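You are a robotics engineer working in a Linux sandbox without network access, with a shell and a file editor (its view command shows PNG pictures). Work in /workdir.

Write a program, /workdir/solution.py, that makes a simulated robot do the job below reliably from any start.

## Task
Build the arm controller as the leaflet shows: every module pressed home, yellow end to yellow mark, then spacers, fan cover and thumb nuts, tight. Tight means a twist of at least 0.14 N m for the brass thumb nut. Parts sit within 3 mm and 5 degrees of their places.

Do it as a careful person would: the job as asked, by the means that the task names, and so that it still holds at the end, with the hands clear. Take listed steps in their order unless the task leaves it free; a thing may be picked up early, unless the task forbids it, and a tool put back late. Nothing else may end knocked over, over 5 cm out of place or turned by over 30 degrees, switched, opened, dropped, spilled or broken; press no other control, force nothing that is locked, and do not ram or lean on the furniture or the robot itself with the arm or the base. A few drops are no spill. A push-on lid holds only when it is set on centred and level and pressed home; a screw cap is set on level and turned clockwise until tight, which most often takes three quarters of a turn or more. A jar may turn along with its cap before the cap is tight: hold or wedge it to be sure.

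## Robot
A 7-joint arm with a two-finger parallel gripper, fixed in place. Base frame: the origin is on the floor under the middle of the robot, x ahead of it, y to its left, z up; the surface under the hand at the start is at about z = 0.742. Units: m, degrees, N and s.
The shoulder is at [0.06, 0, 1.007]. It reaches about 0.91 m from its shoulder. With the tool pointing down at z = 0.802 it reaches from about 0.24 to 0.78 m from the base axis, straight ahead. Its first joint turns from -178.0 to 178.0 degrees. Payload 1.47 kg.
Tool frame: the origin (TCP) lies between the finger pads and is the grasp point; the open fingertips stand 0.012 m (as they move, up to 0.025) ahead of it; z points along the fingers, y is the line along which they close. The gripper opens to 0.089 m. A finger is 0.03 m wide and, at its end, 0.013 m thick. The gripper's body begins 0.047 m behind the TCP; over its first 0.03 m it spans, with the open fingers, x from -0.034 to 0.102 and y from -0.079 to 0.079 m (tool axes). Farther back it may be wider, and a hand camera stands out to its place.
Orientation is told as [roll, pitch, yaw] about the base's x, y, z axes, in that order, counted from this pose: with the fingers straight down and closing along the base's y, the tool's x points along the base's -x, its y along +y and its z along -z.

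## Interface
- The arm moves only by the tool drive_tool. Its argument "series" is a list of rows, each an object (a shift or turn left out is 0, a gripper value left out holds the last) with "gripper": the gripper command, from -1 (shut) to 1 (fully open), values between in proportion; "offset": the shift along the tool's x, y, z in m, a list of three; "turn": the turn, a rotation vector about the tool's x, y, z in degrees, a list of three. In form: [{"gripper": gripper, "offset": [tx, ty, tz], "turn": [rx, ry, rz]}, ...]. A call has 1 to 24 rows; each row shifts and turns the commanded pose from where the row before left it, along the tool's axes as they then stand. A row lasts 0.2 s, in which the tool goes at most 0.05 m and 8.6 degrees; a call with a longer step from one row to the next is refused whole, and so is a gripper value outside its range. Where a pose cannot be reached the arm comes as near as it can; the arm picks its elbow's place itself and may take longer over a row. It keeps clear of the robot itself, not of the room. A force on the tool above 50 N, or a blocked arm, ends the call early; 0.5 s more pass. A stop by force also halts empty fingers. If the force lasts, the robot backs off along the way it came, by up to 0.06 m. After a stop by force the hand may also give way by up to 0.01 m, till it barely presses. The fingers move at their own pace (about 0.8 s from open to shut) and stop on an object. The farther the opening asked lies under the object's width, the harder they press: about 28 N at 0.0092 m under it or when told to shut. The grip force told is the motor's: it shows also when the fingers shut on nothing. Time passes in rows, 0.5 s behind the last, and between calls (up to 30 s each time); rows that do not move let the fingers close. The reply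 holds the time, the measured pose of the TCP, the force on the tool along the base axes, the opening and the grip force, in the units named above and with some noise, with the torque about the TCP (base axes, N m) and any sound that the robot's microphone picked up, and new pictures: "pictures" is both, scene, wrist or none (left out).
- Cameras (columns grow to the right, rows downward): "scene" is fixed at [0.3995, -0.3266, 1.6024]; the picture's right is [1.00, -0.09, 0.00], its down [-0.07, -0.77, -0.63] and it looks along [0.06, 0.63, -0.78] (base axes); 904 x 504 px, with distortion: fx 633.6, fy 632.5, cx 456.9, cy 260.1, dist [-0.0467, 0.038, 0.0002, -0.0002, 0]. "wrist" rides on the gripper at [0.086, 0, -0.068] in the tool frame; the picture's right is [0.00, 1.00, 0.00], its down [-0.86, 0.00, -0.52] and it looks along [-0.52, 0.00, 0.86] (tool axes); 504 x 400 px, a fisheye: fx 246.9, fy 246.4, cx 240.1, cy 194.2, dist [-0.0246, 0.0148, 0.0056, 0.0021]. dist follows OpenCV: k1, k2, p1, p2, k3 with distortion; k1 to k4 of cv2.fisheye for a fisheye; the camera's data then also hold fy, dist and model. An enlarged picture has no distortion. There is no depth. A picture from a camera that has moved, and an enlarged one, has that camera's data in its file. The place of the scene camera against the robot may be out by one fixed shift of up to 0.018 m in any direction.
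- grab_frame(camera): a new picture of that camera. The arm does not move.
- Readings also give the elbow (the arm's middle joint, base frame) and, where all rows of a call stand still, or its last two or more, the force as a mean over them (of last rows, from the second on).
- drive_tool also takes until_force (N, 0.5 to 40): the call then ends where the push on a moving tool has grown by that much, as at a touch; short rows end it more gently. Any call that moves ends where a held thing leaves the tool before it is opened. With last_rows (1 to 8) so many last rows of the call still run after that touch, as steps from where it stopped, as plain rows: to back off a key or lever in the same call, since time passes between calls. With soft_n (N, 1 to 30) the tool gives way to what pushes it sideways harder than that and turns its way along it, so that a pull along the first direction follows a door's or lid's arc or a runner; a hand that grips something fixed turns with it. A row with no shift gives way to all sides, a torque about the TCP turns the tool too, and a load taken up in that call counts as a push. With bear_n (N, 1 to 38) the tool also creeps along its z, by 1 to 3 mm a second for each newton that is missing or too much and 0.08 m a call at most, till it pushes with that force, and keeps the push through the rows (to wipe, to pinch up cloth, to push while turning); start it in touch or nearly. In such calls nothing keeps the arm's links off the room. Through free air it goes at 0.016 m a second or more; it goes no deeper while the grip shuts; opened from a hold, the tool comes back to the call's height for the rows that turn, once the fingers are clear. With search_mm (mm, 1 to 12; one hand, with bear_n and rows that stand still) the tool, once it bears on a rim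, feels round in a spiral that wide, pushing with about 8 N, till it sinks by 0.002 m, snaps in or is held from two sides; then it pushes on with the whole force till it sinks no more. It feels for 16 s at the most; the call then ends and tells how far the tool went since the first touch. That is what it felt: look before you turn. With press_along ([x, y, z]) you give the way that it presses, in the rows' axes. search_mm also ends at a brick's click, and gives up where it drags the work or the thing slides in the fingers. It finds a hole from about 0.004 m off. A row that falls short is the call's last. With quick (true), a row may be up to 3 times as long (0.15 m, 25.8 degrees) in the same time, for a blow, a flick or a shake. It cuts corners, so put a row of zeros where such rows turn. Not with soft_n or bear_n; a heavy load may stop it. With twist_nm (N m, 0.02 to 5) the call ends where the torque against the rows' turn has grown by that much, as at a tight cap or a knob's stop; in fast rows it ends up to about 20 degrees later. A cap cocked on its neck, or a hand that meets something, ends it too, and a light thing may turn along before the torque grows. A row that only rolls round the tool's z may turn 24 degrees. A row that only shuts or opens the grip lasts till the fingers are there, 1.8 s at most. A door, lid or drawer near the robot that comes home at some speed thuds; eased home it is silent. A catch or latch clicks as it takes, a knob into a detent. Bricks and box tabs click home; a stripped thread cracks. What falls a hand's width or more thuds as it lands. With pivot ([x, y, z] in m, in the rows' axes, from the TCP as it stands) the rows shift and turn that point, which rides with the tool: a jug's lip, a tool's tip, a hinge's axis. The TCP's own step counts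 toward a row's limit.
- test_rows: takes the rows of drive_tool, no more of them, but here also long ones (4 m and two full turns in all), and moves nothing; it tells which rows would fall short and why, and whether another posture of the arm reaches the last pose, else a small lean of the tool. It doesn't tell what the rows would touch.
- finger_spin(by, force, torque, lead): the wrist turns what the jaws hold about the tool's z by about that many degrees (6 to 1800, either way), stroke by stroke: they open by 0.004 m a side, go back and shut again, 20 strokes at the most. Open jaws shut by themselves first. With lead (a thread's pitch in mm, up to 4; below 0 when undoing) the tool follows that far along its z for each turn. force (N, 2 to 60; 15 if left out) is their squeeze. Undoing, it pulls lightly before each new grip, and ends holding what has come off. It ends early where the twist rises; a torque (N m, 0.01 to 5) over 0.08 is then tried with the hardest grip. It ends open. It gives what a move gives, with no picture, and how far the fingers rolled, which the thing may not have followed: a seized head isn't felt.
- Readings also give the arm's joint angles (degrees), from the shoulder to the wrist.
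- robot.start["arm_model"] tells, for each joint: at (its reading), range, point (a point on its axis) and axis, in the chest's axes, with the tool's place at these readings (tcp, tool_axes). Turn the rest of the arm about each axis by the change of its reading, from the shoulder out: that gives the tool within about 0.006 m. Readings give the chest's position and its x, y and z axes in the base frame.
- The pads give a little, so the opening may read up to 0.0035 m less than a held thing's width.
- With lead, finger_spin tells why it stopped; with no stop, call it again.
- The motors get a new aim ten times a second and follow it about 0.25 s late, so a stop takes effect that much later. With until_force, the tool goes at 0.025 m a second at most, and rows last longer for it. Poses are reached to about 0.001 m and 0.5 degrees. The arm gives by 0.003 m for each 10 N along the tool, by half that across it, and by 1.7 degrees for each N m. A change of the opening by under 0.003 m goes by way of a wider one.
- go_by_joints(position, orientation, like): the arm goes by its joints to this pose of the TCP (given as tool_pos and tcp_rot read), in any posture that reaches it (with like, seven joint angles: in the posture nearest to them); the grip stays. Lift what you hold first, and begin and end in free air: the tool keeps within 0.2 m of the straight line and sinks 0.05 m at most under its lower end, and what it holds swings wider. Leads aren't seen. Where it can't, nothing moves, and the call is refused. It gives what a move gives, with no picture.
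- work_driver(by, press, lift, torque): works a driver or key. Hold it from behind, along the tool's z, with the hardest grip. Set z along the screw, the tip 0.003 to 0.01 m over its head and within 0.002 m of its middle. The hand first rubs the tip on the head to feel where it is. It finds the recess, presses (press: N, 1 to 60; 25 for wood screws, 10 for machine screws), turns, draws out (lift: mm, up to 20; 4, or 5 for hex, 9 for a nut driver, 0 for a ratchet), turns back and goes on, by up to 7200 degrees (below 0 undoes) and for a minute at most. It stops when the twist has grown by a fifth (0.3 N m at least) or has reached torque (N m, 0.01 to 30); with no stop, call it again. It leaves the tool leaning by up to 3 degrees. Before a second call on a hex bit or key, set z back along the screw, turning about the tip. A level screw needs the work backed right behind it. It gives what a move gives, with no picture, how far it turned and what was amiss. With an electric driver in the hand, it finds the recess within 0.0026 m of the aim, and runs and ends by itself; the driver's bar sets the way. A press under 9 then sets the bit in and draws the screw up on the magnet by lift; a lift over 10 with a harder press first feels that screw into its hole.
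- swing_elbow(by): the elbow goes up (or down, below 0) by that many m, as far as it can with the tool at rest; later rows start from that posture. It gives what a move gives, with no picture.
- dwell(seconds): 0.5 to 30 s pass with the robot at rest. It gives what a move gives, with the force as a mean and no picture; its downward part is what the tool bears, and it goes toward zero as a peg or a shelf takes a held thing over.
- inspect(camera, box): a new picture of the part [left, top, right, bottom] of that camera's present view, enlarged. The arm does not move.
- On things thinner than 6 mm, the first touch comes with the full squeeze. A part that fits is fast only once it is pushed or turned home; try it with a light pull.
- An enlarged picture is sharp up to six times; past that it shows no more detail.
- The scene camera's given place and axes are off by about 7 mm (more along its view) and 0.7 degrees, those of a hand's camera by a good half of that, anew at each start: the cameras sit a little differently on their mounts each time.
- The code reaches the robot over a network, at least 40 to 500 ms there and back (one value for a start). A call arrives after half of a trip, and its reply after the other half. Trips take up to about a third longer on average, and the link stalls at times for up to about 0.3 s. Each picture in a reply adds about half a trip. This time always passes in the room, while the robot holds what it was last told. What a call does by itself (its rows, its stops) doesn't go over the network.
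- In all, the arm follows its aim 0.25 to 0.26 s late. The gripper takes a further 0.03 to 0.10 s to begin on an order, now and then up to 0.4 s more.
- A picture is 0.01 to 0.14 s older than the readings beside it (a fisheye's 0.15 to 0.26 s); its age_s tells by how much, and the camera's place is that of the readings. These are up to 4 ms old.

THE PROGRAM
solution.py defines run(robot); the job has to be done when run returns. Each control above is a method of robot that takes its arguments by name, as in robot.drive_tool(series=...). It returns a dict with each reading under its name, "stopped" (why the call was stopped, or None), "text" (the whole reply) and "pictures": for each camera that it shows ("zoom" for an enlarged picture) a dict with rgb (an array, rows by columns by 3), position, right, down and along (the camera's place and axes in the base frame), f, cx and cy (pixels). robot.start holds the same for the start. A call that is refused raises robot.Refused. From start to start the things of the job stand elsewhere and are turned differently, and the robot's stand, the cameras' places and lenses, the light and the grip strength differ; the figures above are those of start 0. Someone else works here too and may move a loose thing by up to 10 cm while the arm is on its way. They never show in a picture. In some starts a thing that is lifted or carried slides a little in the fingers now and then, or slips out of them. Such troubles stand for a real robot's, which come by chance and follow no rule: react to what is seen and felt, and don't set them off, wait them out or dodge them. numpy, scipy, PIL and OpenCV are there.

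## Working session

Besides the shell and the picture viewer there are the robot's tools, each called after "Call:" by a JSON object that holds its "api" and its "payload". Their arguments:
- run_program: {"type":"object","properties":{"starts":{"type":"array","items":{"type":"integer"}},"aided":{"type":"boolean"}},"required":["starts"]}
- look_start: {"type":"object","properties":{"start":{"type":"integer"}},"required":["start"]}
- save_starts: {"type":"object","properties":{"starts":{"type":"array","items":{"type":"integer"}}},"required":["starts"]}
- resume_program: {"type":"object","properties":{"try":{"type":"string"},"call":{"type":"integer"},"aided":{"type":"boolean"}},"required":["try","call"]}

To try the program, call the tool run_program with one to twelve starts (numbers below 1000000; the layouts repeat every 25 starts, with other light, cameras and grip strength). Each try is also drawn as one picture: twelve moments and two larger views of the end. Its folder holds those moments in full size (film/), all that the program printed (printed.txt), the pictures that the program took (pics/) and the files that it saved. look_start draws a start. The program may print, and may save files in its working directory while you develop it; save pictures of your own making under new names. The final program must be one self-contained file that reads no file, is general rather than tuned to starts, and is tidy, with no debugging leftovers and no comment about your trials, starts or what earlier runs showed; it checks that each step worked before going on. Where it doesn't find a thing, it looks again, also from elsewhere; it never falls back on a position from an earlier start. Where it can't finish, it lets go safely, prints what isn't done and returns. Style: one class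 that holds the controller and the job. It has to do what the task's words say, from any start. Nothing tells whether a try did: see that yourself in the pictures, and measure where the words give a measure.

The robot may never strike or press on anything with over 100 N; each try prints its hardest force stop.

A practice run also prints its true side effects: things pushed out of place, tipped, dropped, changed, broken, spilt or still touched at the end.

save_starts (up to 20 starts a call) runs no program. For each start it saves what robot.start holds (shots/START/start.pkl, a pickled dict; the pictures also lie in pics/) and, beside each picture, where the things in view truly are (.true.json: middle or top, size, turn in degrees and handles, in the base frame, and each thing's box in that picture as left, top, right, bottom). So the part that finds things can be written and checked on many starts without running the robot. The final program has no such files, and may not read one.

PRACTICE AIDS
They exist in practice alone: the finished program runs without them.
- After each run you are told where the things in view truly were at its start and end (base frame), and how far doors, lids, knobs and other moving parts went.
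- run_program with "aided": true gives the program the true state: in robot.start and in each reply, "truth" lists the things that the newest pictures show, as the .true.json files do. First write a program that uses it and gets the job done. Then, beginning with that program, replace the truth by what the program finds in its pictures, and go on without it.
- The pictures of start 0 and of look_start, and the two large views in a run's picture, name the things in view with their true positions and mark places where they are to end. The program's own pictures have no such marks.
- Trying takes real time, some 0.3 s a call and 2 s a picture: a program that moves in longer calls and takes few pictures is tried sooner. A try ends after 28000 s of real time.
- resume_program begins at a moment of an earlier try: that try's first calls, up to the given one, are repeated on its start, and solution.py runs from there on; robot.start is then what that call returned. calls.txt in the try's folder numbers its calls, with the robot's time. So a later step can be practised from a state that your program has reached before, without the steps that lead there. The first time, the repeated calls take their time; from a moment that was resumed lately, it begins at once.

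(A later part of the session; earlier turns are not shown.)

```bash
cd /workdir; cat dev/src/e_find.py dev/src/f_bench.py
```

```text
    # ------------------------------------------------------------ finding parts by their colours

    @staticmethod
    def ground(view, pixels, height):
        """Where the lines of sight through these pixels of an undistorted view reach that height."""
        plane = (np.asarray(pixels) - view.centre) / view.focal
        rays = plane @ view.camera[:3, :2].T + view.camera[:3, 2]
        return view.camera[:3, 3] + rays * (height - view.camera[2, 3]) / np.minimum(rays[..., 2:], -1e-3)

    @staticmethod
    def hues(rgb):
        """Hue, saturation and the logarithm of the brightness of each pixel."""
        hue, saturation, value = cv2.split(cv2.cvtColor(rgb.astype(np.float32) / 255, cv2.COLOR_RGB2HSV))
        return hue, saturation, np.log(value + 0.02)

    def expected(self, view, names):
        """For each pixel, the number of the colour that the board and what is fitted should show there, or -1."""
        things = [Record(kind=BOARD, pose=self.board)] + self.fitted
        solids = [(solid.colour or 'metal', apply(thing.pose, solid.corners)) for thing in things for solid in thing.kind.solids]
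        labels = np.full(view.rgb.shape[:2], -1, np.int8)
        for colour, corners in sorted(solids, key=lambda solid: solid[1][1, 0, 2]):
            if colour in names:
                pixels = self.project(view, corners.reshape(-1, 3)).clip(-2000, 2000).round().astype(np.int32)
                cv2.fillConvexPoly(labels, cv2.convexHull(pixels), names.index(colour))
        return labels

    def weigh(self, view):
        """A small copy of the view that tells how much better each colour explains a pixel than the ground does."""
        centre = self.ground(view, np.array(view.rgb.shape[1::-1]) / 2, self.table)
        factor = min(1.0, 1.3 * norm(centre - view.camera[:3, 3]) / view.focal[0])
        sheet = Record(**{**vars(view), 'focal': view.focal * factor, 'centre': (view.centre + 0.5) * factor - 0.5})
        sheet.rgb = cv2.resize(view.rgb, None, fx=factor, fy=factor, interpolation=cv2.INTER_AREA)
        hue, saturation, light = self.hues(sheet.rgb)
        chroma = saturation * np.exp(1j * np.radians(hue))

        def likeness(hue, hue_spread, saturation, saturation_spread, level, level_spread):
            turned = chroma * np.exp(-1j * np.radians(hue))
            across = 0.022 + saturation * np.radians(hue_spread)
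            distance = (((turned.real - saturation) / saturation_spread) ** 2 + (turned.imag / across) ** 2
                        + ((light - level) / level_spread) ** 2)
            return 1 / np.square(np.square(1 + distance / 5)) / (across * saturation_spread * level_spread)

        mat = ((abs(hue - MAT_HUE) < 7) & (saturation > 0.35)).astype(np.float32) + 1e-4
        share, *sums = cv2.split(cv2.blur(cv2.merge([mat, mat * hue, mat * saturation, mat * light]), (71, 71)))
        mat = [total / share for total in sums]
        colours = {name: likeness(*colour[:4], mat[2] + np.log(colour[4]), colour[5]) for name, colour in COLOURS.items()}
        plain = 1 + 0.1 * colours.pop('wood')
        for name, share in GLOSS.items():
            colours[name] += share * likeness(COLOURS[name][0], 15, 0.07, 0.09, mat[2] + 0.25, 0.2)
        local = cv2.resize(cv2.medianBlur(sheet.rgb[::2, ::2].copy(), 57), hue.shape[::-1])
        for tint, depth, level in (mat, self.hues(local)):
            plain += 0.35 * likeness(tint, 1, depth, 0.04, level, 0.13) + 0.15 * likeness(tint, 3, depth, 0.07, level - 0.5, 0.45)
        expected = self.expected(sheet, list(colours))
        for label, name in enumerate(colours):
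            shown = expected >= 0 if name == 'side' else expected == label
            plain += cv2.dilate(shown.astype(np.float32), np.ones((7, 7))) * colours[name]
        del colours['laminate']
        rows, columns = np.mgrid[1:hue.shape[0]:3, 1:hue.shape[1]:3]
        points = self.ground(sheet, np.dstack([columns, rows]), self.table).reshape(-1, 3)
        covered = hidden(points, view.camera[:3, 3], self.backdrop() + self.fingers(view)).reshape(rows.shape)
        sheet.open = cv2.resize(ndimage.binary_dilation(covered).astype(np.uint8), hue.shape[::-1]) == 0
        evidence = np.log((1 + np.array(list(colours.values()))) / plain) * sheet.open
        sheet.strange = evidence.max(0).clip(0, 4)
        layers = np.pad([*evidence, -0.5 * sheet.strange], [(0, 0), (SLACK, SLACK), (SLACK, SLACK)]).astype(np.float32)
        sheet.names = [*colours, 'ground']
        sheet.evidence = np.lib.stride_tricks.sliding_window_view(layers, (2 * SLACK + 1,) * 2, axis=(1, 2))
        return sheet

    def paint(self, sheet, shape, pose, stride=1):
        """The colours and pixels of the shape and of the ground round it."""
        eye = apply(inv(pose), sheet.camera[:3, 3])[2]
        solids = sorted((solid for solid in shape.solids if solid.colour != 'clear'),
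                        key=lambda solid: -abs(solid.high + solid.low - 2 * eye))
        pixels = self.project(sheet, apply(pose, np.concatenate([solid.corners for solid in solids], 1)))
        corner = np.floor(pixels.min((0, 1))).astype(int) - 7
        pixels = ((pixels - corner) * 16).astype(np.int32)
        labels, first = np.full(pixels.max((0, 1))[::-1] // 16 + 8, -1, np.int8), 0
        for label, thickness in ((sheet.names.index('ground'), 12), (-1, 5)):
            cv2.polylines(labels, [cv2.convexHull(pixels.reshape(-1, 2))], True, label, thickness, cv2.LINE_8, 4)
        for solid in solids:
            own = pixels[:, first:first + solid.corners.shape[1]]
            first += own.shape[1]
            for name, points in (('side', own), (solid.colour, own[1] if pose[2, 2] > 0.9 else own)):
                if solid.colour != 'pins':
                    cv2.fillConvexPoly(labels, cv2.convexHull(points.reshape(-1, 2)), sheet.names.index(name), cv2.LINE_8, 4)
        pixels = np.argwhere(labels.T[::stride, ::stride] >= 0) * stride
        return labels.T[tuple(pixels.T)], pixels + corner

    def score(self, sheet, shape, pose, slack):
        """How well the shape's colours fit at the best shift by up to so many pixels, and that shift."""
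        stride = 1 if slack < 8 else 2
        labels, pixels = self.paint(sheet, shape, pose, stride)
        columns, rows = pixels.clip(0, np.array(sheet.open.shape[::-1]) - 1).T
        shifts = slice(SLACK - slack, SLACK + slack + 1, stride)
        _, best, _, place = cv2.minMaxLoc(sheet.evidence[..., shifts, shifts][labels, rows, columns].sum(0))
        return best * stride ** 2, np.array(place) * stride - slack

    def match(self, sheet, shape, pose, yaws, slack):
        """The best fit of the shape's colours among these turns of the pose and shifts by so many pixels."""
        poses = [shift(*pose[:3, 3]) @ turn(Z, yaw) @ shift(*-pose[:3, 3]) @ pose for yaw in yaws]
        (score, step), pose = max(((self.score(sheet, shape, pose, slack), pose) for pose in poses), key=lambda x: x[0][0])
        centre = apply(pose, shape.middle)
        way = self.ground(sheet, self.project(sheet, centre) + step, centre[2]) - centre
        return Record(kind=shape, score=score, pose=shift(*way) @ pose)

    def verify(self, view, sheet, shape, pose):
        """A sighting of the upright shape near the pose, with a merit from 0 to 1 for its edges and colours."""
        pose, _, quality = self.fit([view], shape, pose, (2, 2, 0.002, 0.01, 0.01, 6), (2, 1.2, 0.7, 0.5))
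        labels, pixels = self.paint(sheet, shape, pose)
        labels, pixels = (column[labels != sheet.names.index('ground')] for column in (labels, pixels))
        inside = ((pixels >= 0) & (pixels < sheet.open.shape[::-1])).all(1)
        columns, rows = pixels[inside].T
        shown, score = sheet.open[rows, columns].sum(), max(0, self.score(sheet, shape, pose, 1)[0])
        yellow = sheet.names.index('yellow')
        mark = (sheet.evidence[yellow, rows, columns, SLACK, SLACK] > 1) & (labels[inside] == yellow)
        merit = quality * min(1, score / shown) if inside.mean() > 0.95 and shown > 0.7 * len(pixels) else 0
        return Record(kind=shape, pose=pose, pixels=pixels, score=score * quality ** 2, merit=merit, views=[view],
                      marked='yellow' not in shape.colours or mark.sum() > 14)

    def identify(self, view, sheet, pixel, shapes):
        """Sightings of upright parts that may explain what stands out at the pixel, the best first."""
        def period(shape):
            return 360 // shape.turns if shape.turns else 1

        def refined(guess, side):
            yaws = range(side - 8, side + 9, 4) if guess.kind.turns else [0]
            return self.verify(view, sheet, guess.kind, self.match(sheet, guess.kind, guess.pose, yaws, 5).pose)

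        guesses = []
        for shape in shapes:
            spot = self.ground(sheet, pixel, self.table + 0.75 * shape.size[2])
            guesses.append(self.match(sheet, shape, shift(*spot[:2], self.table), range(0, period(shape), 18),
                                      min(SLACK, int(12 + shape.size[1] / 2))))
        guesses.sort(key=attrgetter('score'), reverse=True)
        found = [refined(guess, 0) for guess in guesses[:5] if guess.score >= guesses[0].score - 0.5 * abs(guesses[0].score)]
        best = max(found, key=attrgetter('score'))
        found += [refined(best, side) for side in range(90, period(best.kind), 90) if best.merit > 0.35]
        return sorted(found, key=attrgetter('score'), reverse=True)

    def sightings(self, view, shapes):
        """What stands out in the view, each as the upright part that it is most like.

        The suspects of a sighting are all the shapes that its colours allow.
        """
        sheet, found = self.weigh(view), []
        xx, xy, yy = (ndimage.gaussian_filter(sheet.strange, 11, order) for order in ((0, 2), (1, 1), (2, 0)))
        roundness = 11 ** 2 * (-(xx + yy) / 2 - np.hypot((xx - yy) / 2, xy)) * sheet.open

        def suspects(pixel, colours, share):
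            patches = sheet.evidence[:, pixel[1], pixel[0], SLACK - 18:SLACK + 18, SLACK - 18:SLACK + 18]
            bounds = [patches[[sheet.names.index(name) for name in shape.colours | colours]].max(0).clip(0).sum()
                      for shape in shapes]
            return [shape for shape, bound in zip(shapes, bounds) if bound >= share * max(bounds)]

        for _ in range(20):
            _, peak, _, pixel = cv2.minMaxLoc(roundness)
            if peak < 0.2:
                break
            cv2.circle(roundness, pixel, 16, 0, -1)
            best, *others = self.identify(view, sheet, pixel, suspects(pixel, {'side'}, 0.7))
            lead = 1 - max([other.score for other in others], default=0) / (best.score + 1)
            best.trust = best.merit + lead / 2 * (best.merit > 0.3)
            best.spot = self.ground(sheet, pixel, self.board[2, 3] + 9 + COVER_TOP * (COVER not in self.needed))
            if (abs(apply(inv(self.board), best.spot)[:2]) < (103, 72)).all():
                best.trust = min(best.trust, DOUBTFUL)
            else:
                best.spot = middle(best) if best.trust > SURE else self.ground(sheet, pixel, self.table + 9)
            best.peak, best.suspects = peak, suspects(pixel, set(), 0.8)
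            best.suspects += [best.kind] * (best.kind not in best.suspects)
            if all(norm(middle(best) - middle(other)) > 14 for other in found):
                found.append(best)
                if best.merit > 0.3:
                    cv2.fillConvexPoly(roundness, cv2.convexHull(best.pixels), 0)
        return found

    def support(self, view, shape, pose):
        """The length of the shape's edges that the picture shows, and the length that it lacks."""
        scale = view.focal[0] / norm(view.camera[:3, 3] - pose[:3, 3])
        _, pixels, _, weights = self.find_edges(view, view.camera, shape, pose, max(1.5, 0.4 * scale))
        cells = np.unique(np.round(pixels / scale / 1.3), axis=0, return_inverse=True)[1].ravel()
        met = np.zeros(len(cells))
        np.maximum.at(met, cells, weights)
        return met.sum(), len(set(cells)) - met.sum()

    def triangulate(self, sheets, shape, pose, slack):
        """The pose, shifted to where the shape's colours fit in all the views."""
        centre, weights, pull = apply(pose, shape.middle), 0.01 * np.eye(3), np.zeros(3)
        for sheet in sheets:
            point = self.ground(sheet, self.project(sheet, centre) + self.score(sheet, shape, pose, slack)[1], centre[2])
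            sight = (point - sheet.camera[:3, 3]) / norm(point - sheet.camera[:3, 3])
            across = np.eye(3) - np.outer(sight, sight)
            weights, pull = weights + across, pull + across @ (point - centre)
        return shift(*np.linalg.solve(weights, pull)) @ pose

    def lie_of(self, views, shapes, point):
        """The part that lies at the point, whichever of these shapes fits the views best; it may rest or lean in any way."""
        sheets = [self.weigh(view) for view in views]
        by_score = attrgetter('score')

        def guess(shape, pose):
            return Record(kind=shape, pose=pose, score=sum(self.score(sheet, shape, pose, 3)[0] for sheet in sheets))

        def turned(part, rotation):
            return part.pose @ shift(*part.kind.middle) @ rotation @ shift(*-part.kind.middle)

        def fitted(shape, pose, spread=(2, 2, 2, 8, 8, 8), reaches=(3, 2.5, 2, 1.5, 1, 0.6, 0.5)):
            part = guess(shape, self.fit(views, shape, pose, spread, reaches)[0])
            met, lacking = np.sum([self.support(view, shape, part.pose) for view in views], 0)
            area = sum((self.paint(sheet, shape, part.pose)[0] != sheet.names.index('ground')).sum() for sheet in sheets)
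            part.views, part.quality = views, met / (met + lacking + 1)
            part.trust = (part.quality + min(0.3, 0.1 * part.score / area)) * (part.score > 0.3 * area)
            part.score = np.sqrt(max(0, part.score)) * (met - lacking)
            return part

        guesses = []
        for shape in shapes:
            for rest in rests(shape):
                ring = [guess(shape, self.match(sheets[0], shape, shift(*point - 9 * Z) @ turn(Z, yaw) @ rest, [0], 18).pose)
                        for yaw in range(0, 360, 10 if shape.turns or abs(rest[2, 2]) < 0.9 else 360)]
                peaks = ndimage.maximum_filter1d([part.score for part in ring], 7, mode='wrap')
                guesses += [part for part, peak in zip(ring, peaks) if part.score == peak]
        guesses.sort(key=by_score, reverse=True)
        found = [fitted(part.kind, part.pose, (2, 2, 0.3, 1.5, 1.5, 6), (2.5, 1.5, 1, 0.6, 0.5))
                 for part in guesses[:16 + 8 * len(shapes)]]
        if max(found, key=by_score).quality > 0.88 and not FORCE:
            return max(found, key=by_score)
        if FORCE: found = []
        found_, leaning = found, []
        for shape in shapes:
            rough = max((guess(shape, self.triangulate(sheets, shape, part.pose, 28))
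                         for part in [part for part in guesses if part.kind is shape][:6]), key=by_score)
            rotations = Rotation.from_quat(np.random.default_rng(0).normal(size=(1200 // (shape.turns or 8), 4)))
            leaning += [guess(shape, self.triangulate(sheets, shape, turned(rough, turn(axis, 1)), 8))
                        for axis in rotations.as_rotvec(degrees=True)]
        found += [fitted(part.kind, part.pose) for part in sorted(leaning, key=by_score, reverse=True)[:40]]
        for angle in (180, 90, 15, 7):
            found += [fitted(part.kind, turned(part, turn(axis, angle)))
                      for part in sorted(found, key=by_score, reverse=True)[:3] for axis in (X, Y, Z, -X, -Y, -Z)]
        return max(found, key=by_score)

    # ------------------------------------------------------------ the board, the bench and the loose parts

    def flatten(self, view, frame, reach):
        """The view laid flat on the frame's plane in 2 mm cells: their places, hues and saturations."""
        steps = np.arange(-reach, reach, 2.0)
        places = np.dstack(np.meshgrid(steps, steps, 0))
        points = apply(frame, places)
        pixels = self.project(view, points).astype(np.float32)
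        sight = points - view.camera[:3, 3]
        pixels[sight @ view.camera[:3, 2] < 0.45 * norm(sight, axis=2)] = -9
        hue, saturation, light = self.hues(cv2.remap(view.rgb, pixels, None, cv2.INTER_LINEAR))
        return places[..., :2].astype(np.float32), hue, saturation * (light > -2.3)

    def spot_board(self, view, depth):
        """The rough pose of the board from its green of at least that saturation, or None."""
        places, hue, saturation = self.flatten(view, shift(z=self.table + BOARD_HEIGHT), 900)
        green = largest((hue > 105) & (hue < 180) & (saturation > depth))
        if not green.any():
            return None
        centre, sides, yaw = cv2.minAreaRect(places[green])
        if abs(max(sides) - 195) > 45 or abs(min(sides) - 135) > 40:
            return None
        pose = shift(*centre, self.table + BOARD_HEIGHT) @ turn(Z, yaw + 90 * (sides[0] < sides[1]))
        return pose if pose[:2, 1] @ centre > 0 else pose @ turn(Z, 180)

    def glimpses(self):
        """Rough poses of the board, first from the scene camera, then from the hand high over the bench."""
        scene = self.view(self.call('grab_frame', camera='scene')['pictures']['scene'])
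        yield self.spot_board(scene, 0.43)
        for yaw in heading(self.tool[:3, 3]) * np.linspace(1, -1, 5):
            self.travel(turn(Z, yaw) @ shift(420, 0, self.table + 350) @ hand(0, 25))
            yield self.spot_board(self.look(), 0.2)

    def find_board(self):
        """Finds the board and the bench round it, and calibrates the hand's camera on the board."""
        for rough in self.glimpses():
            if rough is None:
                continue
            centre = rough[:3, 3]
            self.travel(self.facing(centre, 380, heading(centre - self.shoulder), 25, 25))
            overview, far = self.look(), self.look(centre, 330, settle=False)
            rough = self.spot_board(far, 0.1)
            if rough is None:
                continue
            self.board, _, quality = max((self.fit([far], MARKINGS, rough @ turn(Z, side), (20, 20, 5, 1, 1, 5),
                                                   (12, 8, 5, 3, 2, 1)) for side in (0, 180)), key=lambda fit: fit[2])
            self.board = shift(*self.board[:2, 3], self.table + BOARD_HEIGHT) @ turn(Z, heading(self.board[:, 0]))
            if quality > 0.5:
                self.find_bench(overview)
                if self.calibrate(far):
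                    overview.camera = overview.tool @ self.mount
                    self.find_bench(overview)
                    return
        raise RuntimeError('the board was not found')

    def calibrate(self, far):
        """Fits the board's pose and the camera's mount to views from several sides."""
        views, along = [far], heading(self.board[:, 0])
        for u, v, yaw, tilt, distance in ((45, -20, 0, 0, 170), (0, 15, 90, 40, 170), (0, 0, 90, 0, 260), (-45, 20, 180, 0, 170)):
            point = apply(self.board, (u, v, 0))
            views.append(self.go_and_look(point, distance, 0.8 * distance, [along + yaw, along + yaw + 20, along + yaw - 20],
                                          (tilt, tilt + 15), 28 if distance < 200 else 15))
        views = [view for view in views if view is not None]
        for shape, reaches in ((MARKINGS, (12, 8, 5, 3, 2, 1, 0.6)), (BOARD, (0.8, 0.6, 0.4, 0.4))):
            board, correction, quality = self.fit(views, shape, self.board, (10, 10, 10, 0.01, 0.01, 3, 4, 4, 6, 0.7, 0.7, 0.7), reaches)
            self.board = board
            for view in views:
                view.camera = view.camera @ correction
        if quality < 0.65 or len(views) < 4:
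            return False
        self.mount, self.table = inv(far.tool) @ far.camera, self.board[2, 3] - BOARD_HEIGHT
        return True

    def find_bench(self, view):
        """Measures the mat and the leaflet that leans behind the board; plans the places to survey from."""
        bench = self.board @ shift(z=-BOARD_HEIGHT)
        places, hue, saturation = self.flatten(view, bench, 500)
        u, v = np.moveaxis(places, 2, 0)
        blue = (abs(hue - MAT_HUE) < 9) & (saturation > 0.2)
        mat = largest(blue & (saturation > 0.75 * np.median(saturation[blue & (norm(places, axis=2) < 200)])))
        (left, right), front = np.percentile(u[mat & (v < 100)], (0.2, 99.8)), np.percentile(v[mat], 0.2)
        foot = np.median(np.where(mat & (v < 260), v, 0).max(0)[abs(u[0]) < 100]) + 4
        beside = u[mat & (abs(v - foot - 20) < 2)]
        centre = (beside[beside < 0].max(initial=left) + beside[beside > 0].min(initial=right)) / 2
        stand = bench @ shift(centre, foot, 1)
        sheet, _, quality = self.fit([view], LEAFLET, stand @ turn(X, 60), (15, 15, 0.01, 1, 0.01, 3), (20, 12, 8, 5, 3, 2), stand)
        centre, foot, _ = apply(inv(bench), sheet[:3, 3])
        spare = 2 if quality > 0.5 else 15
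        self.mat = np.array([[left, front], [right, foot + 188]])
        self.furniture = [region(sheet, (-210 - spare, -spare, -300), (210 + spare, 300, spare)),
                          region(bench, (-1500, foot + 188, -50), (1500, 900, 1500)),
                          region(bench, (-1500, 70, -50), (left - 22, foot + 8, 12)),
                          region(bench, (-1500, 70, -50), (left - 42, foot - 15, 55)),
                          region(bench @ shift(0, foot + 5) @ turn(X, 60), (-1500, 0, -300), (left - 52, 300, 0))]
        columns = np.linspace(left + 70, right - 70, 4)
        corners = [(left + centre - 250) / 2, foot + 95], [(right + centre + 250) / 2, foot + 95]
        rows = [(column, row) for k, column in enumerate(columns) for row in (foot - 85, front + 90)[::(-1) ** k]]
        self.tiles = [apply(bench, (*tile, 0)) for tile in (corners[0], *rows, corners[1])]

    def backdrop(self):
        """Bodies on which no part is sought: the furniture, and all that is well beyond the mat."""
        (left, front), (right, _) = self.mat
        beyond = [((-1500, -1500), (left - 50, 1500)), ((right + 25, -1500), (1500, 1500)), ((-1500, -1500), (1500, front - 22))]
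        return self.furniture + [region(self.board, (*low, -20), (*high, -10)) for low, high in beyond]

    def scan(self, view):
        """Brings the list of loose parts up to date with what the view shows."""
        found = self.sightings(view, [shape for shape in KINDS if shape in self.needed])
        for part in self.parts[:]:
            twins = [seen for seen in found if min(norm(middle(seen) - middle(part)), norm(seen.spot - part.spot)) < 16]
            corners = apply(part.pose, np.array(list(product(*np.transpose(part.kind.boxes[-1])))))
            pixels = self.project(view, corners) / view.rgb.shape[1::-1]
            shown = ((pixels > 0.04) & (pixels < 0.96)).all() and not hidden(
                corners, view.camera[:3, 3], self.furniture[:1] + self.fingers(view)).any()
            if twins and twins[0].trust < part.trust - 0.3 * shown:
                found = [seen for seen in found if seen is not twins[0]]
            elif twins or shown:
                self.forget(part)
        self.parts += found
        for cover, part in product(self.parts, repeat=2):
            if cover.kind is COVER and cover.trust > SURE and part is not cover and part.trust < 0.95:
                if (abs(apply(inv(cover.pose), part.spot)[:2]) < (100, 70)).all():
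                    part.trust = min(part.trust, DOUBTFUL)

    def forget(self, part):
        self.parts = [other for other in self.parts if other is not part]

    def look_over(self, point, distance=330, span=280, side=0):
        """Scans the bench round the point from above."""
        outward = heading(point - self.shoulder)
        view = self.go_and_look(point, distance, span, outward + side + np.array([0, 45, -45, 90, -90, 135, -135]))
        if view is not None:
            self.scan(view)

    def study(self, sighting):
        """Looks at a sighting from two more sides to tell what it is and how it lies."""
        outward = heading(sighting.spot - self.shoulder)
        views = [self.go_and_look(sighting.spot, 170, 110, outward + side * np.array([55, 35, 75, 0, 110, 140]), (45, 35, 25, 10))
                 for side in (1, -1)]
        shapes = [shape for shape in sighting.suspects if shape is not COVER]
        part = self.lie_of(sighting.views + [view for view in views if view is not None], shapes, sighting.spot)
        if part.pose[2, 2] > 0.995:
            part.pose = shift(*part.pose[:3, 3]) @ turn(Z, heading(part.pose[:, 0]))
        part.spot, part.suspects, part.peak, part.marked = middle(part), shapes, sighting.peak, True
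        if part.trust > SURE:
            self.upset.append(part.kind)
            self.forget(sighting)
            self.parts.append(part)
        return part

    def examine(self, point, shape):
        """Looks closely at what lies at the point; gives it if it is surely a part of that shape."""
        def sighting(point, side):
            self.parts = [part for part in self.parts if norm(part.spot - point) > 1]
            self.look_over(point, *((300, 280) if shape is COVER else (200, 150)), side)
            near = [part for part in self.parts if part.views and norm(part.spot - point) < 25]
            return min(near, key=lambda part: norm(part.spot - point), default=None)

        def sure(part):
            return part.trust > SURE and part.marked

        part = sighting(point, 0)
        if part and not sure(part) and shape not in self.upset:
            part = sighting(part.spot, 60)
        if part and shape is not COVER and shape in part.suspects and (shape in self.upset or not sure(part)):
            part = self.study(part)
        return part if part and sure(part) and part.kind is shape else None

    def locate(self, shape):
        """Finds a loose part of this shape, searching outward from where one was last seen.

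        A part that has just been dropped is sought first where nothing lay before.
        """
        def known(part):
            return part.kind is shape and part.trust > SURE

        def remoteness(part):
            return norm(part.spot - point) if known(part) else 1000 + (norm(part.spot - point) + 100) / part.peak

        point, dropped, self.dropped = self.last_seen, self.dropped, False
        visited = [part.spot for part in self.parts if dropped or part.trust > SURE and not known(part)]
        places = [point] + sorted(self.tiles, key=lambda tile: norm(tile - point))
        for side, place in product((0, 50, -50), places):
            for _ in range(6):
                leads = [part for part in self.parts
                         if shape in part.suspects and all(norm(part.spot - spot) > 12 for spot in visited)]
                if not leads:
                    break
                lead = min(leads, key=remoteness)
                visited.append(lead.spot)
                part = self.examine(lead.spot, shape)
                if part is not None:
                    self.last_seen = part.spot
                    return part
                if known(lead):
                    self.look_over(lead.spot)
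            self.look_over(place, side=side)
            visited = [] if place is places[-1] else visited
        raise LookupError(f'no {shape.name} was found')
```

```bash
cd /workdir; cat dev/src/g_grasp.py dev/src/h_job.py; cat dev/dev.py
```

```text
    # ------------------------------------------------------------ picking up and putting down

    def room(self, tool, gap, obstacles, back):
        """What a pose and the straight way back from it have to spare, from obstacles and from the end of the arm's reach."""
        way = [shift(*(share * back)) @ tool for share in (0, 0.3, 1)]
        return min(4 * self.clearance(tool, gap, obstacles[-1:]) - 4, *(self.spare_reach(pose) / 2 for pose in way),
                   *(self.clearance(pose, gap, obstacles[:-1]) for pose in way))

    def reachable(self, tool, back):
        start, end = self.posture(shift(*back) @ tool), self.posture(tool)
        return start is not None and end is not None and abs(end - start).max() < 45

    def fitting_grips(self, shape):
        """The poses of a part in the hand in which it can be set on the board."""
        along, height, across = shape.hold
        return [inv(shift(along, 0, height + fingertip(shape.width)) @ hand(across + yaw))
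                for yaw in range(0, 360, 15 if not shape.turns else 90 if shape is COVER else 180)]

    def seats(self, shape, seat, grip, obstacles):
        """The hand's poses that put the held part on its seat, each with its clearance and posture."""
        for yaw in range(0, 360, 360 // shape.turns if shape.turns else 20):
            pose = seat @ turn(Z, yaw)
            room = self.room(pose @ inv(grip), shape.width + 6, obstacles, Z * 50)
            joints = self.posture(pose @ inv(grip))
            if room > 1 and self.reachable(pose @ inv(grip), Z * 50) and (shape is not NUT or joints[6] < -100):
                yield Record(pose=pose, room=room, joints=joints)

    def plan_fitting(self, part, seat):
        """The best grasp from which the part can go straight to its seat, or None."""
        shape, obstacles, plans = part.kind, self.obstacles(part), []
        for grip, play in product(self.fitting_grips(shape) if part.pose[2, 2] > 0.99 else [], (10, 6)):
            tool = part.pose @ inv(grip)
            room = self.room(tool, shape.width + play, obstacles, Z * 50)
            if room > 2 and self.reachable(tool, Z * 50):
                wrist = self.posture(tool)[6]
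                ends = [end.joints[6] for end in self.seats(shape, seat, grip, obstacles)] if shape.turns else [wrist]
                plans += [Record(tool=inv(grip), grip=grip, width=shape.width, opening=shape.width + play, back=Z * 50,
                                 rest=np.eye(4), tolerance=2,
                                 cost=abs(wrist - self.joints[6]) + abs(end - wrist) - 40 * min(room, 10) - 30 * play)
                          for end in ends]
        return min(plans, key=attrgetter('cost'), default=None)

    def try_grasp(self, part, side, stance, obstacles):
        """The grasp from that side with the hand in this stance, and what it costs.

        The stance tells how the hand tilts, how far it then turns the part about the line of the jaws, how it is
        askew and rolled, how high and how far along the fingertips stand, and how steeply they come down.
        """
        tilt, turned, skew, roll, raised, offset, steep = stance
        shape, pose, centre = part.kind, part.pose, shift(*middle(part))
        tips = hand(side.yaw) @ shift(offset) @ turn(Y, tilt)
        tips[2, 3] = apply(pose, shape.corners)[:, 2].min() - centre[2, 3] + raised + 16 * abs(np.sin(np.radians(tilt)))
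        askew = centre @ turn(Z, skew) @ turn(hand(side.yaw)[:3, 0], roll)
        overlap, widths = 15, []
        for frame in (centre, askew):
            along, across, ahead = apply(inv(frame @ tips) @ pose, shape.edges[0]).T
            depth = np.minimum(15 - abs(along), -ahead)
            overlap = min(overlap, *((depth - 2.5 * (face.max() - face)).max() for face in (across, -across)))
            widths.append(2 * abs(across).max())
        width, opening = widths[0], widths[1] + 7
        square = tips @ shift(z=-fingertip(width))
        tool = askew @ square
        back = -50 * (tool @ turn(Y, -steep * tilt))[:3, 2]
        room = min(self.room(tool, opening, obstacles, back), 2 * (overlap - 3))
        grip, rest = inv(centre @ square) @ pose, grounded(shape, turn(tips[:3, 1], turned) @ pose)
        drop = max(0, 1.5 - self.clearance(shift(z=self.table) @ rest @ inv(grip), width, obstacles[-1:]))
        short, end, over = side.ends[(round(turned) + np.array([-9, 0, 9])) % 360]
        fall = drop + side.heights[round(turned) % 360] - side.heights[end]
        upright = (turn(tips[:3, 1], end) @ pose)[2, 2]
        lean = np.degrees(np.arccos(np.clip(abs(upright) if shape is SPACER else upright, -1, 1)))
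        cost = (abs(stance) @ [0.4, 0, 0.6, 1.5, 1, 0.3, 1] + width / 2 + side.slope + 12 * fall + lean + 100 * (lean > 15)
                + 30 * (short != over) - 6 * min(room, 8) - 60 * min(room, 2))
        return Record(tool=inv(pose) @ tool, grip=grip, width=width, opening=opening, back=back, rest=rest, tolerance=max(width - 5, 9),
                      room=room, cost=cost, stance=stance, side=side, fall=fall, lean=lean)

    def plan_moving(self, part):
        """The best grasp by which the part can be put down elsewhere, and more upright if it has fallen; or None."""
        shape, pose, obstacles, starts, plans = part.kind, part.pose, self.obstacles(part), {}, []
        if shape.turns:
            lines = [pose[:3, 0], pose[:3, 1]]
        elif abs(pose[2, 2]) > 0.9:
            lines = [turn(Z, yaw)[:3, 0] for yaw in range(0, 180, 30)]
        else:
            lines = [np.cross(Z, pose[:3, 2])]
        for line, yaw in product(lines + [pose[:3, 2]] * (shape is not SPACER), (90, -90)):
            if abs(line[2]) < 0.5:
                side = Record(yaw=heading(line) + yaw, slope=100 * abs(line[2]))
                side.heights, side.ends = toppling(shape, pose, hand(side.yaw)[:3, 1])
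                turns = {np.clip(wrap(end), -105, 105) for end in side.ends if abs(wrap(end)) < 145}
                for turned, tilt in product(turns, (-38, -25, -12, 0, 20, 40, 55, 67)):
                    if -40 < tilt + turned < 70:
                        start = min((self.try_grasp(part, side, np.array([tilt, turned, 0, 0, 2.5, offset, 0.0]), obstacles)
                                     for offset in (-10, 0, 10)), key=attrgetter('cost'))
                        starts.setdefault(round(start.lean / 15), []).append(start)
        limits = np.array([[-40, -110, -45, -25, 2, -25, 0], [72, 110, 45, 25, 25, 25, 1]])
        steps = np.r_[np.eye(7), -np.eye(7)] * [12, 6, 12, 10, 3, 6, 0.5]
        for outcome in sorted(starts):
            for plan in sorted(starts[outcome], key=attrgetter('cost'))[:24]:
                for size, step in product((1, 1, 0.5, 0.5, 0.5, 0.25, 0.25), steps):
                    other = self.try_grasp(part, plan.side, (plan.stance + size * step).clip(*limits), obstacles)
                    plan = min(plan, other, key=attrgetter('cost'))
                if plan.room >= 1.5 and plan.fall < 7 and self.reachable(pose @ plan.tool, plan.back):
                    plans.append(plan)
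                if len(plans) >= 4 and max(plan.room for plan in plans) > 5:
                    return min(plans, key=attrgetter('cost'))
        return min(plans, key=attrgetter('cost'), default=None)

    def pick(self, part, plan):
        """Checks from just above that the part is still there, takes it and lifts it."""
        shape = part.kind
        self.travel(shift(*plan.back) @ part.pose @ plan.tool)
        self.grip(plan.opening)
        view = self.look(middle(part), 260 if shape is COVER else 110)
        lean = 0.01 if part.pose[2, 2] > 0.9999 else 3
        pose = self.fit(part.views + [view], shape, part.pose, (1, 1, 1, lean, lean, 3), (1.5, 1, 0.6, 0.4))[0]
        (met, lacking), (before, lacked) = (self.support(seen, shape, pose) for seen in (view, part.views[0]))
        if met / (met + lacking + 1) < 0.65 * before / (before + lacked + 1):
            raise RuntimeError(f'the {shape.name} is not where it was')
        tool = pose @ plan.tool
        self.move(shift(*(plan.back / 2)) @ tool)
        if not self.follow([tool], until_force=5, pause=2):
            self.settle(tool, (1, 1, 1), 1.3)
        elif self.tool[2, 3] > tool[2, 3] + 2:
            self.upset.append(shape)
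            self.move(shift(*plan.back) @ self.aim)
            raise RuntimeError(f'the fingers met something on their way to the {shape.name}')
        self.grip(0)
        self.forget(part)
        miss = difference(self.tool, tool)
        self.held = Record(kind=shape, grip=shift(miss[0], 0, miss[2]) @ plan.grip, rest=plan.rest, width=self.gap,
                           origin=pose, tolerance=plan.tolerance)
        if abs(self.gap - plan.width) > plan.tolerance:
            self.let_go(plan.back)
            self.lose(shape)
            raise RuntimeError(f'the fingers did not close on the {shape.name} as they should')
        self.move(shift(z=8) @ self.aim, shift(*(plan.back * [1, 1, 0] + Z * CARRY_HEIGHT)) @ self.aim, step=20)
        self.check_grip()

    def check_grip(self):
        if abs(self.gap - self.held.width) > self.held.tolerance or self.gap < 4:
            raise RuntimeError(f'the {self.held.kind.name} has slipped')

    def lose(self, shape):
        """Notes that a part lies somewhere under the hand, in whatever way."""
        self.upset.append(shape)
        self.held, self.dropped, self.last_seen = None, True, np.r_[self.tool[:2, 3], self.table]

    def let_go(self, back):
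        """Opens the fingers a little and draws them back."""
        self.grip(max(self.gap, self.held.width) + 7)
        self.held = None
        self.move(shift(*(back / 5)) @ self.aim, shift(*back) @ self.aim, step=15)

    def free_spots(self):
        """Places on the mat with room round them, in easy reach and well away from its edge, the nearest first."""
        (left, front), (right, back) = self.mat
        cells = np.array(list(product(np.arange(left + 50, right - 50, 12), np.arange(front + 35, back, 12), [-BOARD_HEIGHT])))
        spots, obstacles = apply(self.board, cells), self.obstacles()[:-1]
        room = (obstacles[..., :3] @ (spots + Z * 2).T + obstacles[..., 3:]).max(1).min(0)
        cost = (norm(spots - self.tool[:3, 3], axis=1) / 20 - np.minimum(room, 60) + np.maximum(front + 100 - cells[:, 1], 0) / 3
                + np.maximum(abs(norm(spots[:, :2], axis=1) - 490) - 130, 0))
        return spots[np.argsort(cost)]

    def put_down(self):
        """Sets the held part on a free spot of the mat."""
        held, obstacles = self.held, self.obstacles()
        if held.kind is COVER:
            poses = [held.origin]
        else:
            outward = heading(held.rest[:3, 2] + 0.2 * np.cross(Z, (held.rest @ inv(held.grip))[:3, 1]))
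            poses = (shift(*spot) @ turn(Z, heading(spot) - outward + side) @ held.rest
                     for spot in self.free_spots()[:240:3] for side in (0, 45, -45, 90, -90, 135, -135, 180))
        for pose in poses:
            tool = pose @ inv(held.grip)
            back = 50 * (Z - tool[:3, 2]) / norm(Z - tool[:3, 2])
            if held.kind is COVER or (self.clearance(tool, held.width + 7, obstacles[:-1]) > 8 and self.reachable(tool, Z * CARRY_HEIGHT)
                                      and self.room(shift(z=10) @ tool, held.width + 7, obstacles, back) > 5):
                break
        else:
            raise RuntimeError(f'there is no room to put the {held.kind.name} down')
        self.travel(shift(z=CARRY_HEIGHT) @ tool)
        self.move(shift(z=25) @ tool, step=20)
        self.check_grip()
        self.follow([shift(z=-8) @ tool], until_force=2.5)
        self.last_seen = apply(pose, held.kind.middle)
        self.upset.append(held.kind)
        self.parts.append(Record(kind=held.kind, pose=pose, trust=1.0, spot=self.last_seen, suspects=[held.kind], views=[]))
        if self.tool[2, 3] > tool[2, 3] + 13:
            raise RuntimeError(f'something lies where the {held.kind.name} was to go')
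        self.let_go(back)

    # ------------------------------------------------------------ the job

    def fetch(self, shape, seat):
        """Picks up a part of this shape so that it can be set on the seat, moving or righting it first if need be."""
        for _ in range(6):
            part = self.locate(shape)
            plan = self.plan_fitting(part, seat)
            if plan is not None:
                self.pick(part, plan)
                return
            plan = self.plan_moving(part)
            if plan is None:
                raise RuntimeError(f'there is no way to grasp the {shape.name}')
            self.pick(part, plan)
            self.put_down()
        raise RuntimeError(f'the {shape.name} could not be brought into a pose to fit it from')

    def height_over(self, seat):
        return (self.tool @ self.held.grip)[2, 3] - seat[2, 3]

    def measure_grip(self):
        """Looks whether the part has slid down in the fingers, and allows for it."""
        held, pose = self.held, self.tool @ self.held.grip
        view = self.look(apply(pose, held.kind.middle), 240 if held.kind is COVER else 70)
        self.check_grip()
        frame = shift(*(apply(pose, held.kind.middle) - self.tool[:3, 3])) @ self.tool
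        fits = [self.fit([view], held.kind, shift(z=-slide) @ pose, (0.5, 0.3, 1 if slide else 0.3, 0.3, 2, 0.5),
                         (1.2, 0.8, 0.5, 0.4), shift(z=-slide) @ frame) for slide in (0, 2.5, 5, 7.5)]
        seen, _, quality = max(fits, key=lambda fit: fit[2])
        if quality > fits[0][2] + 0.06:
            held.grip = shift(z=pose[2, 3] - seen[2, 3]) @ held.grip

    def hover(self, seat, height):
        """Brings the held part over its seat, that far above it, and centres it there."""
        self.travel(shift(z=max(height + 20, self.table + CARRY_HEIGHT - seat[2, 3])) @ seat @ inv(self.held.grip))
        self.measure_grip()
        goal = shift(z=height) @ seat @ inv(self.held.grip)
        if self.follow([goal], until_force=2.5):
            self.follow([shift(z=3) @ self.aim], until_force=4)
        self.check_grip()
        self.settle(goal, (1, 1, 0), 0.3)

    def sink(self, seat, force):
        """Lowers the held part until it bears that force, feeling for the way in if it stops short."""
        self.follow([shift(z=-self.height_over(seat) - 3 - force / 2) @ self.aim], until_force=force)
        if self.height_over(seat) > 1.5 and not self.clicked:
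            self.feel(force)
        self.check_grip()
        if abs(self.height_over(seat)) > 5:
            raise RuntimeError(f'the {self.held.kind.name} does not go home')

    def feel(self, force):
        self.call('drive_tool', series=[{}] * 3, bear_n=max(10, force), search_mm=3)
        self.aim = self.tool

    def holds(self):
        """Whether the held part withstands a light pull."""
        start = self.tool
        self.aim = start
        stop = self.follow([shift(z=4) @ start], until_force=2.5)
        self.follow([start], until_force=4)
        self.check_grip()
        return bool(stop)

    def press_home(self, seat):
        self.sink(seat, 20)
        if not self.clicked:
            self.feel(25)
        if not self.clicked and not (abs(self.height_over(seat)) < 1.5 and self.holds()):
            raise RuntimeError(f'the {self.held.kind.name} does not hold')

    def screw_on(self, seat):
        """Starts the nut on its stud, checks that the thread has caught, and runs it down until it is tight."""
        self.follow([shift(z=-self.height_over(seat)) @ self.aim], until_force=2)
        self.call('drive_tool', series=[{'turn': [0, 0, 15]}] * 17, bear_n=3)
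        if not self.holds():
            raise RuntimeError('the nut did not catch its thread')
        rolled = 0
        for _ in range(6):
            reply = self.call('finger_spin', by=1440, force=20, torque=NUT_TWIST, lead=1)
            self.aim, rolled = self.tool, rolled + abs(reply['fingers rolled'])
            if 'torque asked' in (reply['stopped'] or '') and rolled > 3 * 360:
                return
        self.held = None
        raise LookupError('a nut did not come tight')

    def fit_part(self, shape, seat):
        """Fetches one part, sets it on its seat and lets go."""
        self.fetch(shape, seat)
        ends = list(self.seats(shape, seat, self.held.grip, self.obstacles()))
        if not ends:
            raise RuntimeError(f'the seat of the {shape.name} is out of reach')
        seat = min(ends, key=lambda end: abs(end.joints[6] - self.joints[6]) - 40 * min(end.room, 14)).pose
        on_studs = shape in (SPACER, COVER, NUT)
        self.hover(seat, self.board[2, 3] + (STUD_TOP if on_studs else SOCKET_TOP) + 3 - seat[2, 3])
        self.clicked = False
        if shape is NUT:
            self.screw_on(seat)
        elif on_studs:
            self.sink(seat, 6)
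        else:
            self.press_home(seat)
        self.fitted.append(Record(kind=shape, pose=seat))
        self.needed.pop(0)
        self.let_go(Z * 50)

    def free_hand(self):
        """Raises the hand clear of the work, and puts down what it still holds."""
        if self.held is not None and self.gap < 4:
            self.lose(self.held.kind)
        rise = self.table + CARRY_HEIGHT + (75 if self.held else 35) - self.tool[2, 3]
        if rise > 0:
            self.follow([shift(z=rise) @ self.aim], step=20, until_force=20)
        if self.held is not None:
            self.held.tolerance = FULL_GAP
            self.check_grip()
            self.put_down()

    def assemble(self):
        self.find_board()
        for tile in self.tiles:
            self.look_over(tile, span=260)
        for step, (shape, place) in enumerate(PLACES):
            self.last_seen = self.board[:3, 3]
            for attempt in range(10):
                try:
                    if attempt:
                        self.free_hand()
                    if len(self.fitted) == step:
                        self.fit_part(shape, self.board @ shift(*place))
                    break
                except RuntimeError as trouble:
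                    print(f'Trying again: {trouble}.')
            else:
                raise LookupError(f'the {shape.name} could not be fitted')

    def work(self):
        self.assemble()
        self.travel(self.facing(self.board[:3, 3], 330, heading(self.board[:3, 3] - self.shoulder), 10, 12))
        self.look(self.board[:3, 3], 280)


def run(robot):
    Assembler(robot).work()
"""Development runner: the real program with a trace."""
import os; os.environ['OMP_NUM_THREADS']=os.environ['OPENBLAS_NUM_THREADS']='1'
import sys; sys.path.insert(0,'/workdir/dev')
import pickle, traceback, time
import main
from main import *
from trace import Trace
cv2.setNumThreads(1)
def f(x,n=1): return np.round(np.asarray(x,float),n).tolist()
class Dev(Assembler):
    def __init__(s,robot):
        s.tr=Trace(robot); s.views=[]; s.depth=0; super().__init__(s.tr)
    def uv(s,p): return f(apply(inv(s.board),p),0)
    def say(s,p): return f'{p.kind.name[:9]}@{s.uv(middle(p))[:2]} y{heading((inv(s.board)@p.pose)[:,0]):.0f}'+(f' up{p.pose[2,2]:.2f}' if p.pose[2,2]<.999 else '')+(f' m{p.merit:.2f}' if hasattr(p,'merit') else '')+(f' t{p.trust:.2f}' if hasattr(p,'trust') else '')
    def look(s,*a,**k):
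        v=super().look(*a,**k); v.call=len(s.tr.log)
        s.views.append(dict({k:x for k,x in vars(v).items() if k!='rgb'},caller=[x.name for x in traceback.extract_stack()[-2::-1][:6]],held=None if s.held is None else (s.held.kind.name,s.held.grip),done=len(s.fitted),board=s.board,truth=s.tr.log[-1].get('truth')))
        return v
    def fit(s,views,shape,pose,*a,**k):
        r=super().fit(views,shape,pose,*a,**k); c=sys._getframe(1).f_code.co_name
        if c not in('verify','fitted'): s.tr.note('fit',c,shape.name,'q%.2f'%r[2],f(difference(pose,r[0]),2))
        return r
    def verify(s,view,sheet,shape,pose,*a,**k):
        r=super().verify(view,sheet,shape,pose,*a,**k); c=sys._getframe(1).f_code.co_name
        if c!='refined': s.tr.note('verify',c,s.say(r),f(difference(pose,r.pose),2))
        return r
    def sightings(s,*a,**k):
        r=super().sightings(*a,**k); s.tr.note('seen',[s.say(p) for p in r if p.trust>.55]); return r
    def plan_moving(s,p):
        r=super().plan_moving(p); s.tr.note('moving',s.say(p),r and (f(r.stance,0),'room',round(r.room),'w',round(r.width),'fall',round(r.fall,1),'lean',round(r.lean))); return r
    def fit_part(s,shape,seat):
        s.tr.note('=====',len(s.fitted),shape.name); s.snap()
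        try: return super().fit_part(shape,seat)
        except RuntimeError as e: s.tr.note('!!!!!',e); raise
    def sink(s,seat,force):
        s.tr.note('miss',f((s.tool@s.held.grip)[:3,3]-seat[:3,3],2))
        try: return super().sink(seat,force)
        finally: s.tr.note('sunk',f((s.tool@s.held.grip)[:3,3]-seat[:3,3],2),s.clicked)
    def screw_on(s,seat):
        s.tr.note('miss',f((s.tool@s.held.grip)[:3,3]-seat[:3,3],2))
        try: return super().screw_on(seat)
        finally: s.held and s.tr.note('screwed',f((s.tool@s.held.grip)[:3,3]-seat[:3,3],2))
    def study(s,p):
        r=super().study(p); s.tr.note('studied',s.say(r),'q%.2f'%r.quality,'z%.1f'%(apply(r.pose,r.kind.corners)[:,2].min()-s.table),[k.name[:4] for k in r.suspects]); return r
    def support(s,*a):
        r=super().support(*a)
        if sys._getframe(2).f_code.co_name=='pick': s.tr.note('support %.2f'%(r[0]/(sum(r)+1)))
        return r
    def measure_grip(s):
        g=s.held.grip; super().measure_grip()
        if g is not s.held.grip: s.tr.note('SLID',f(s.held.grip[2,3]-g[2,3]))
    def snap(s):
        name=lambda k:k.name
        s.tr.save(False); pickle.dump(dict(views=s.views,mount=s.mount,board=s.board,furniture=s.furniture,mat=s.mat,tiles=s.tiles),open('views.pkl','wb'))
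        with open('states.pkl','ab') as o: pickle.dump((len(s.tr.log),dict(mount=s.mount,board=s.board,table=s.table,furniture=s.furniture,mat=s.mat,tiles=s.tiles,aim=s.aim,
            parts=[(p.kind.name,p.pose,p.trust) for p in s.parts],upset=[k.name for k in s.upset],fitted=[(p.kind.name,p.pose) for p in s.fitted])),o)
def run(robot,cls=Dev):
    a=cls(robot)
    try: a.work()
    except Exception as e: print('ENDED',len(a.fitted),repr(e)); a.tr.note(traceback.format_exc())
    finally: a.snap(); a.tr.save(); print('done',len(a.fitted),'t',a.tr.log[-1].get('t'),'cpu',round(time.process_time()))
```

```bash
cd /workdir; ls; ls runs 2>/dev/null | tail -8; cat dev/data.py; cat dev/trace.py; ls tmp
```

```text
dev
pics
runs
shots
solution.py
start0
tmp
014_start33
014_start35
015_start26
015_start27
015_start30
015_start36
015_start50
015_start53
import sys; sys.path.insert(0,'/workdir/dev')
import pickle,glob,cv2,numpy as np
from types import SimpleNamespace as Record
np.set_printoptions(precision=2,suppress=True,linewidth=170)
def load(run):
    D=pickle.load(open(f'{run}/views.pkl','rb')); D['views']=[Record(**dict(v,rgb=cv2.imdecode(v['rgb'],1))) for v in D['views']]; D['start']=int(run.split('start')[1]); return D
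def sheet(ims,cols,name='/workdir/tmp/m.png',size=None):
    if size: ims=[cv2.resize(i,None,fx=size/max(i.shape[:2]),fy=size/max(i.shape[:2]),interpolation=cv2.INTER_AREA) for i in ims]
    h=max(i.shape[0] for i in ims); w=max(i.shape[1] for i in ims); out=np.zeros((-(-len(ims)//cols)*h,cols*w,3),np.uint8)
    for k,i in enumerate(ims): out[k//cols*h:k//cols*h+i.shape[0],k%cols*w:k%cols*w+i.shape[1]]=i
    cv2.imwrite(name,out[...,::-1])
from main import *
def asm(D):
    st=pickle.load(open(f'/workdir/shots/{D["start"]%25}/start.pkl','rb')); a=Assembler(Record(start=st)); a.mount=D['mount']; return a
def draw(a,v,shape,pose,im=None,k=1):
    im=cv2.resize(v.rgb,None,fx=k,fy=k) if im is None else im
    P,px,ac,w=a.find_edges(v,v.camera,shape,pose,2.5); uv=a.project(v,apply(pose,P))
    for p,q,ww in zip(uv,px,w): cv2.circle(im,tuple((((p+.5)*k-.5)*8).astype(int)),6,(0,255,0) if ww>.3 and norm(p-q)<1.2 else (255,0,0) if ww>.3 else (255,0,255),-1,cv2.LINE_AA,3)
    return im
RUNS=sorted(glob.glob('/workdir/runs/01[12]_*'))
def calibrated(r):
    D=load(r); a=asm(D); B,M=pickle.load(open('/workdir/tmp/cal.pkl','rb'))[r]; a.mount=a.mount@M; a.board=B; a.table=742.
    for v in D['views']: v.camera=v.camera@M
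    return D,a
def kind_of(name):
    for k,K in (('red d',RED),('purple d',PURPLE),('teal p',POWER),('black r',RADIO),('blue p',PROCESSOR),('relay',RELAY),('terminal',PLUG),('spacer',SPACER),('thumb',NUT),('fan c',COVER)):
        if k in name: return K
def truths(v):
    return [(K,shift(t['centre'][0]*1e3,t['centre'][1]*1e3,742)@turn(Z,t.get('yaw',0)),t) for t in v.truth or [] for K in [kind_of(t['name'])] if K]
def run_views(run):
    run=run if '/' in run else '/workdir/runs/'+run
    D=pickle.load(open(f'{run}/views.pkl','rb')); D['start']=int(run.split('start')[1])
    fs=[f for f in glob.glob(f'{run}/pics/*.png') if 'scene' not in f and '/000_' not in f]
    import os; fs.sort(key=lambda f:(int(os.path.basename(f).split('_')[0]),'zoom' in f,f))
    if len(fs)!=len(D['views']): print('count differs',len(fs),len(D['views']))
    class V(Record):
        def __getattr__(s,k):
            if k=='rgb': s.rgb=cv2.imread(s.file)[...,::-1].copy(); return s.rgb
            raise AttributeError(k)
    D['views']=[V(**v,file=f) for v,f in zip(D['views'],fs)]; D['by']={v.call:v for v in D['views']}
    return D
BYNAME={k.name:k for k in KINDS}
def states(run):
    run=run if '/' in run else '/workdir/runs/'+run; out=[]
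    with open(run+'/states.pkl','rb') as o:
        while True:
            try: out.append(pickle.load(o))
            except EOFError: return out
def restore(run,call):
    """assembler as at the last snapshot before this call"""
    D=run_views(run); a=asm(D); n,s=[x for x in states(run) if x[0]<=call][-1]
    for k in 'mount board table furniture mat tiles aim'.split(): setattr(a,k,s[k])
    a.parts=[Record(kind=BYNAME[k],pose=p,trust=t,examined=False) for k,p,t in s['parts']]; a.fitted=[Record(kind=BYNAME[k],pose=p) for k,p in s['fitted']]
    a.needed=a.needed[len(a.fitted):]
    return D,a
"""Development wrapper: records each call of the program."""
import pickle, time, re, numpy as np
SKIP=('t','tool_pos','tcp_rot','wrist_force','moment','finger_gap','gripper_force','joint angles','elbow','chest position','chest axes',"joints allow a turn about the tool's z of",'stopped')
class Trace:
    def __init__(s,robot):
        s.r=robot; s.start=robot.start; s.Refused=robot.Refused; s.log=[]; s.f=open('trace.txt','w',buffering=1); s.t0=time.time(); s.cpu=time.process_time(); s.tag=''
    def note(s,*a): print('#',*a,file=s.f)
    def __getattr__(s,name):
        def f(**kw):
            cpu=time.process_time()-s.cpu
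            try: r=getattr(s.r,name)(**kw)
            except s.Refused as e: s.note('refused',name,e); raise
            e={k:v for k,v in r.items() if k!='pictures'}
            e['pictures']={c:{k:v for k,v in p.items() if k!='rgb'} for c,p in (r.get('pictures') or {}).items()}
            e.update(name=name,kw=kw,tag=s.tag); s.log.append(e)
            o=' '.join(f'{k}={v if k!="series" else len(v)}' for k,v in kw.items() if k not in('position','orientation','like','seconds','camera'))
            if 'series' in kw and 'gripper' in kw['series'][0]: o+=' g=%.1f'%((kw['series'][0]['gripper']+1)*44.5)
            line=f'{len(s.log)} {name.replace("drive_tool","drive")} {o}'
            if 'tool_pos' in r:
                ex=[l[:90] for l in r['text'].split('\n') if l.split(':')[0] not in SKIP and not l.startswith('stopped') and (not l.startswith('mean force') or max(map(abs,eval(l[11:])))>1.2)]
                line+=f" t{r['t']} {[round(v*1e3,1) for v in r['tool_pos']]} {r['tcp_rot']} gap {r['finger_gap']*1e3:.1f}"
                if np.abs(r['wrist_force']).max()>2: line+=f" F{r['wrist_force']}"
                if abs(r['moment'][2])>.07: line+=f" Mz{r['moment'][2]}"
                if r['stopped']: line+=' STOP '+re.sub(r'; the commanded.*','',r['stopped'])[:100]
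                if ex: line+=' '+str(ex)
            if cpu>1: line+=f' cpu{cpu:.1f}'
            print(line,file=s.f); s.cpu=time.process_time()
            return r
        return f
    def save(s,end=True): pickle.dump(s.log,open('log.pkl','wb')); end and s.note('real',round(time.time()-s.t0),'cpu',round(time.process_time()))
a.png
b.png
b1.py
cal.pkl
cal.py
col.pkl
col.py
d1.py
d2.py
d3.py
d4.py
d5.py
d6.py
d7.py
d8.py
d9.py
det0.pkl
det1.pkl
dims.py
hand.py
lab.pkl
lab.py
lay.py
leaf.py
lie0.pkl
lie1.pkl
load.txt
m.png
m2.png
o0
o1
p1.py
p2.py
p3.py
par1.pkl
par2.pkl
prof.py
s1.py
t1.py
t2.py
t3.py
t4.py
t5.py
```

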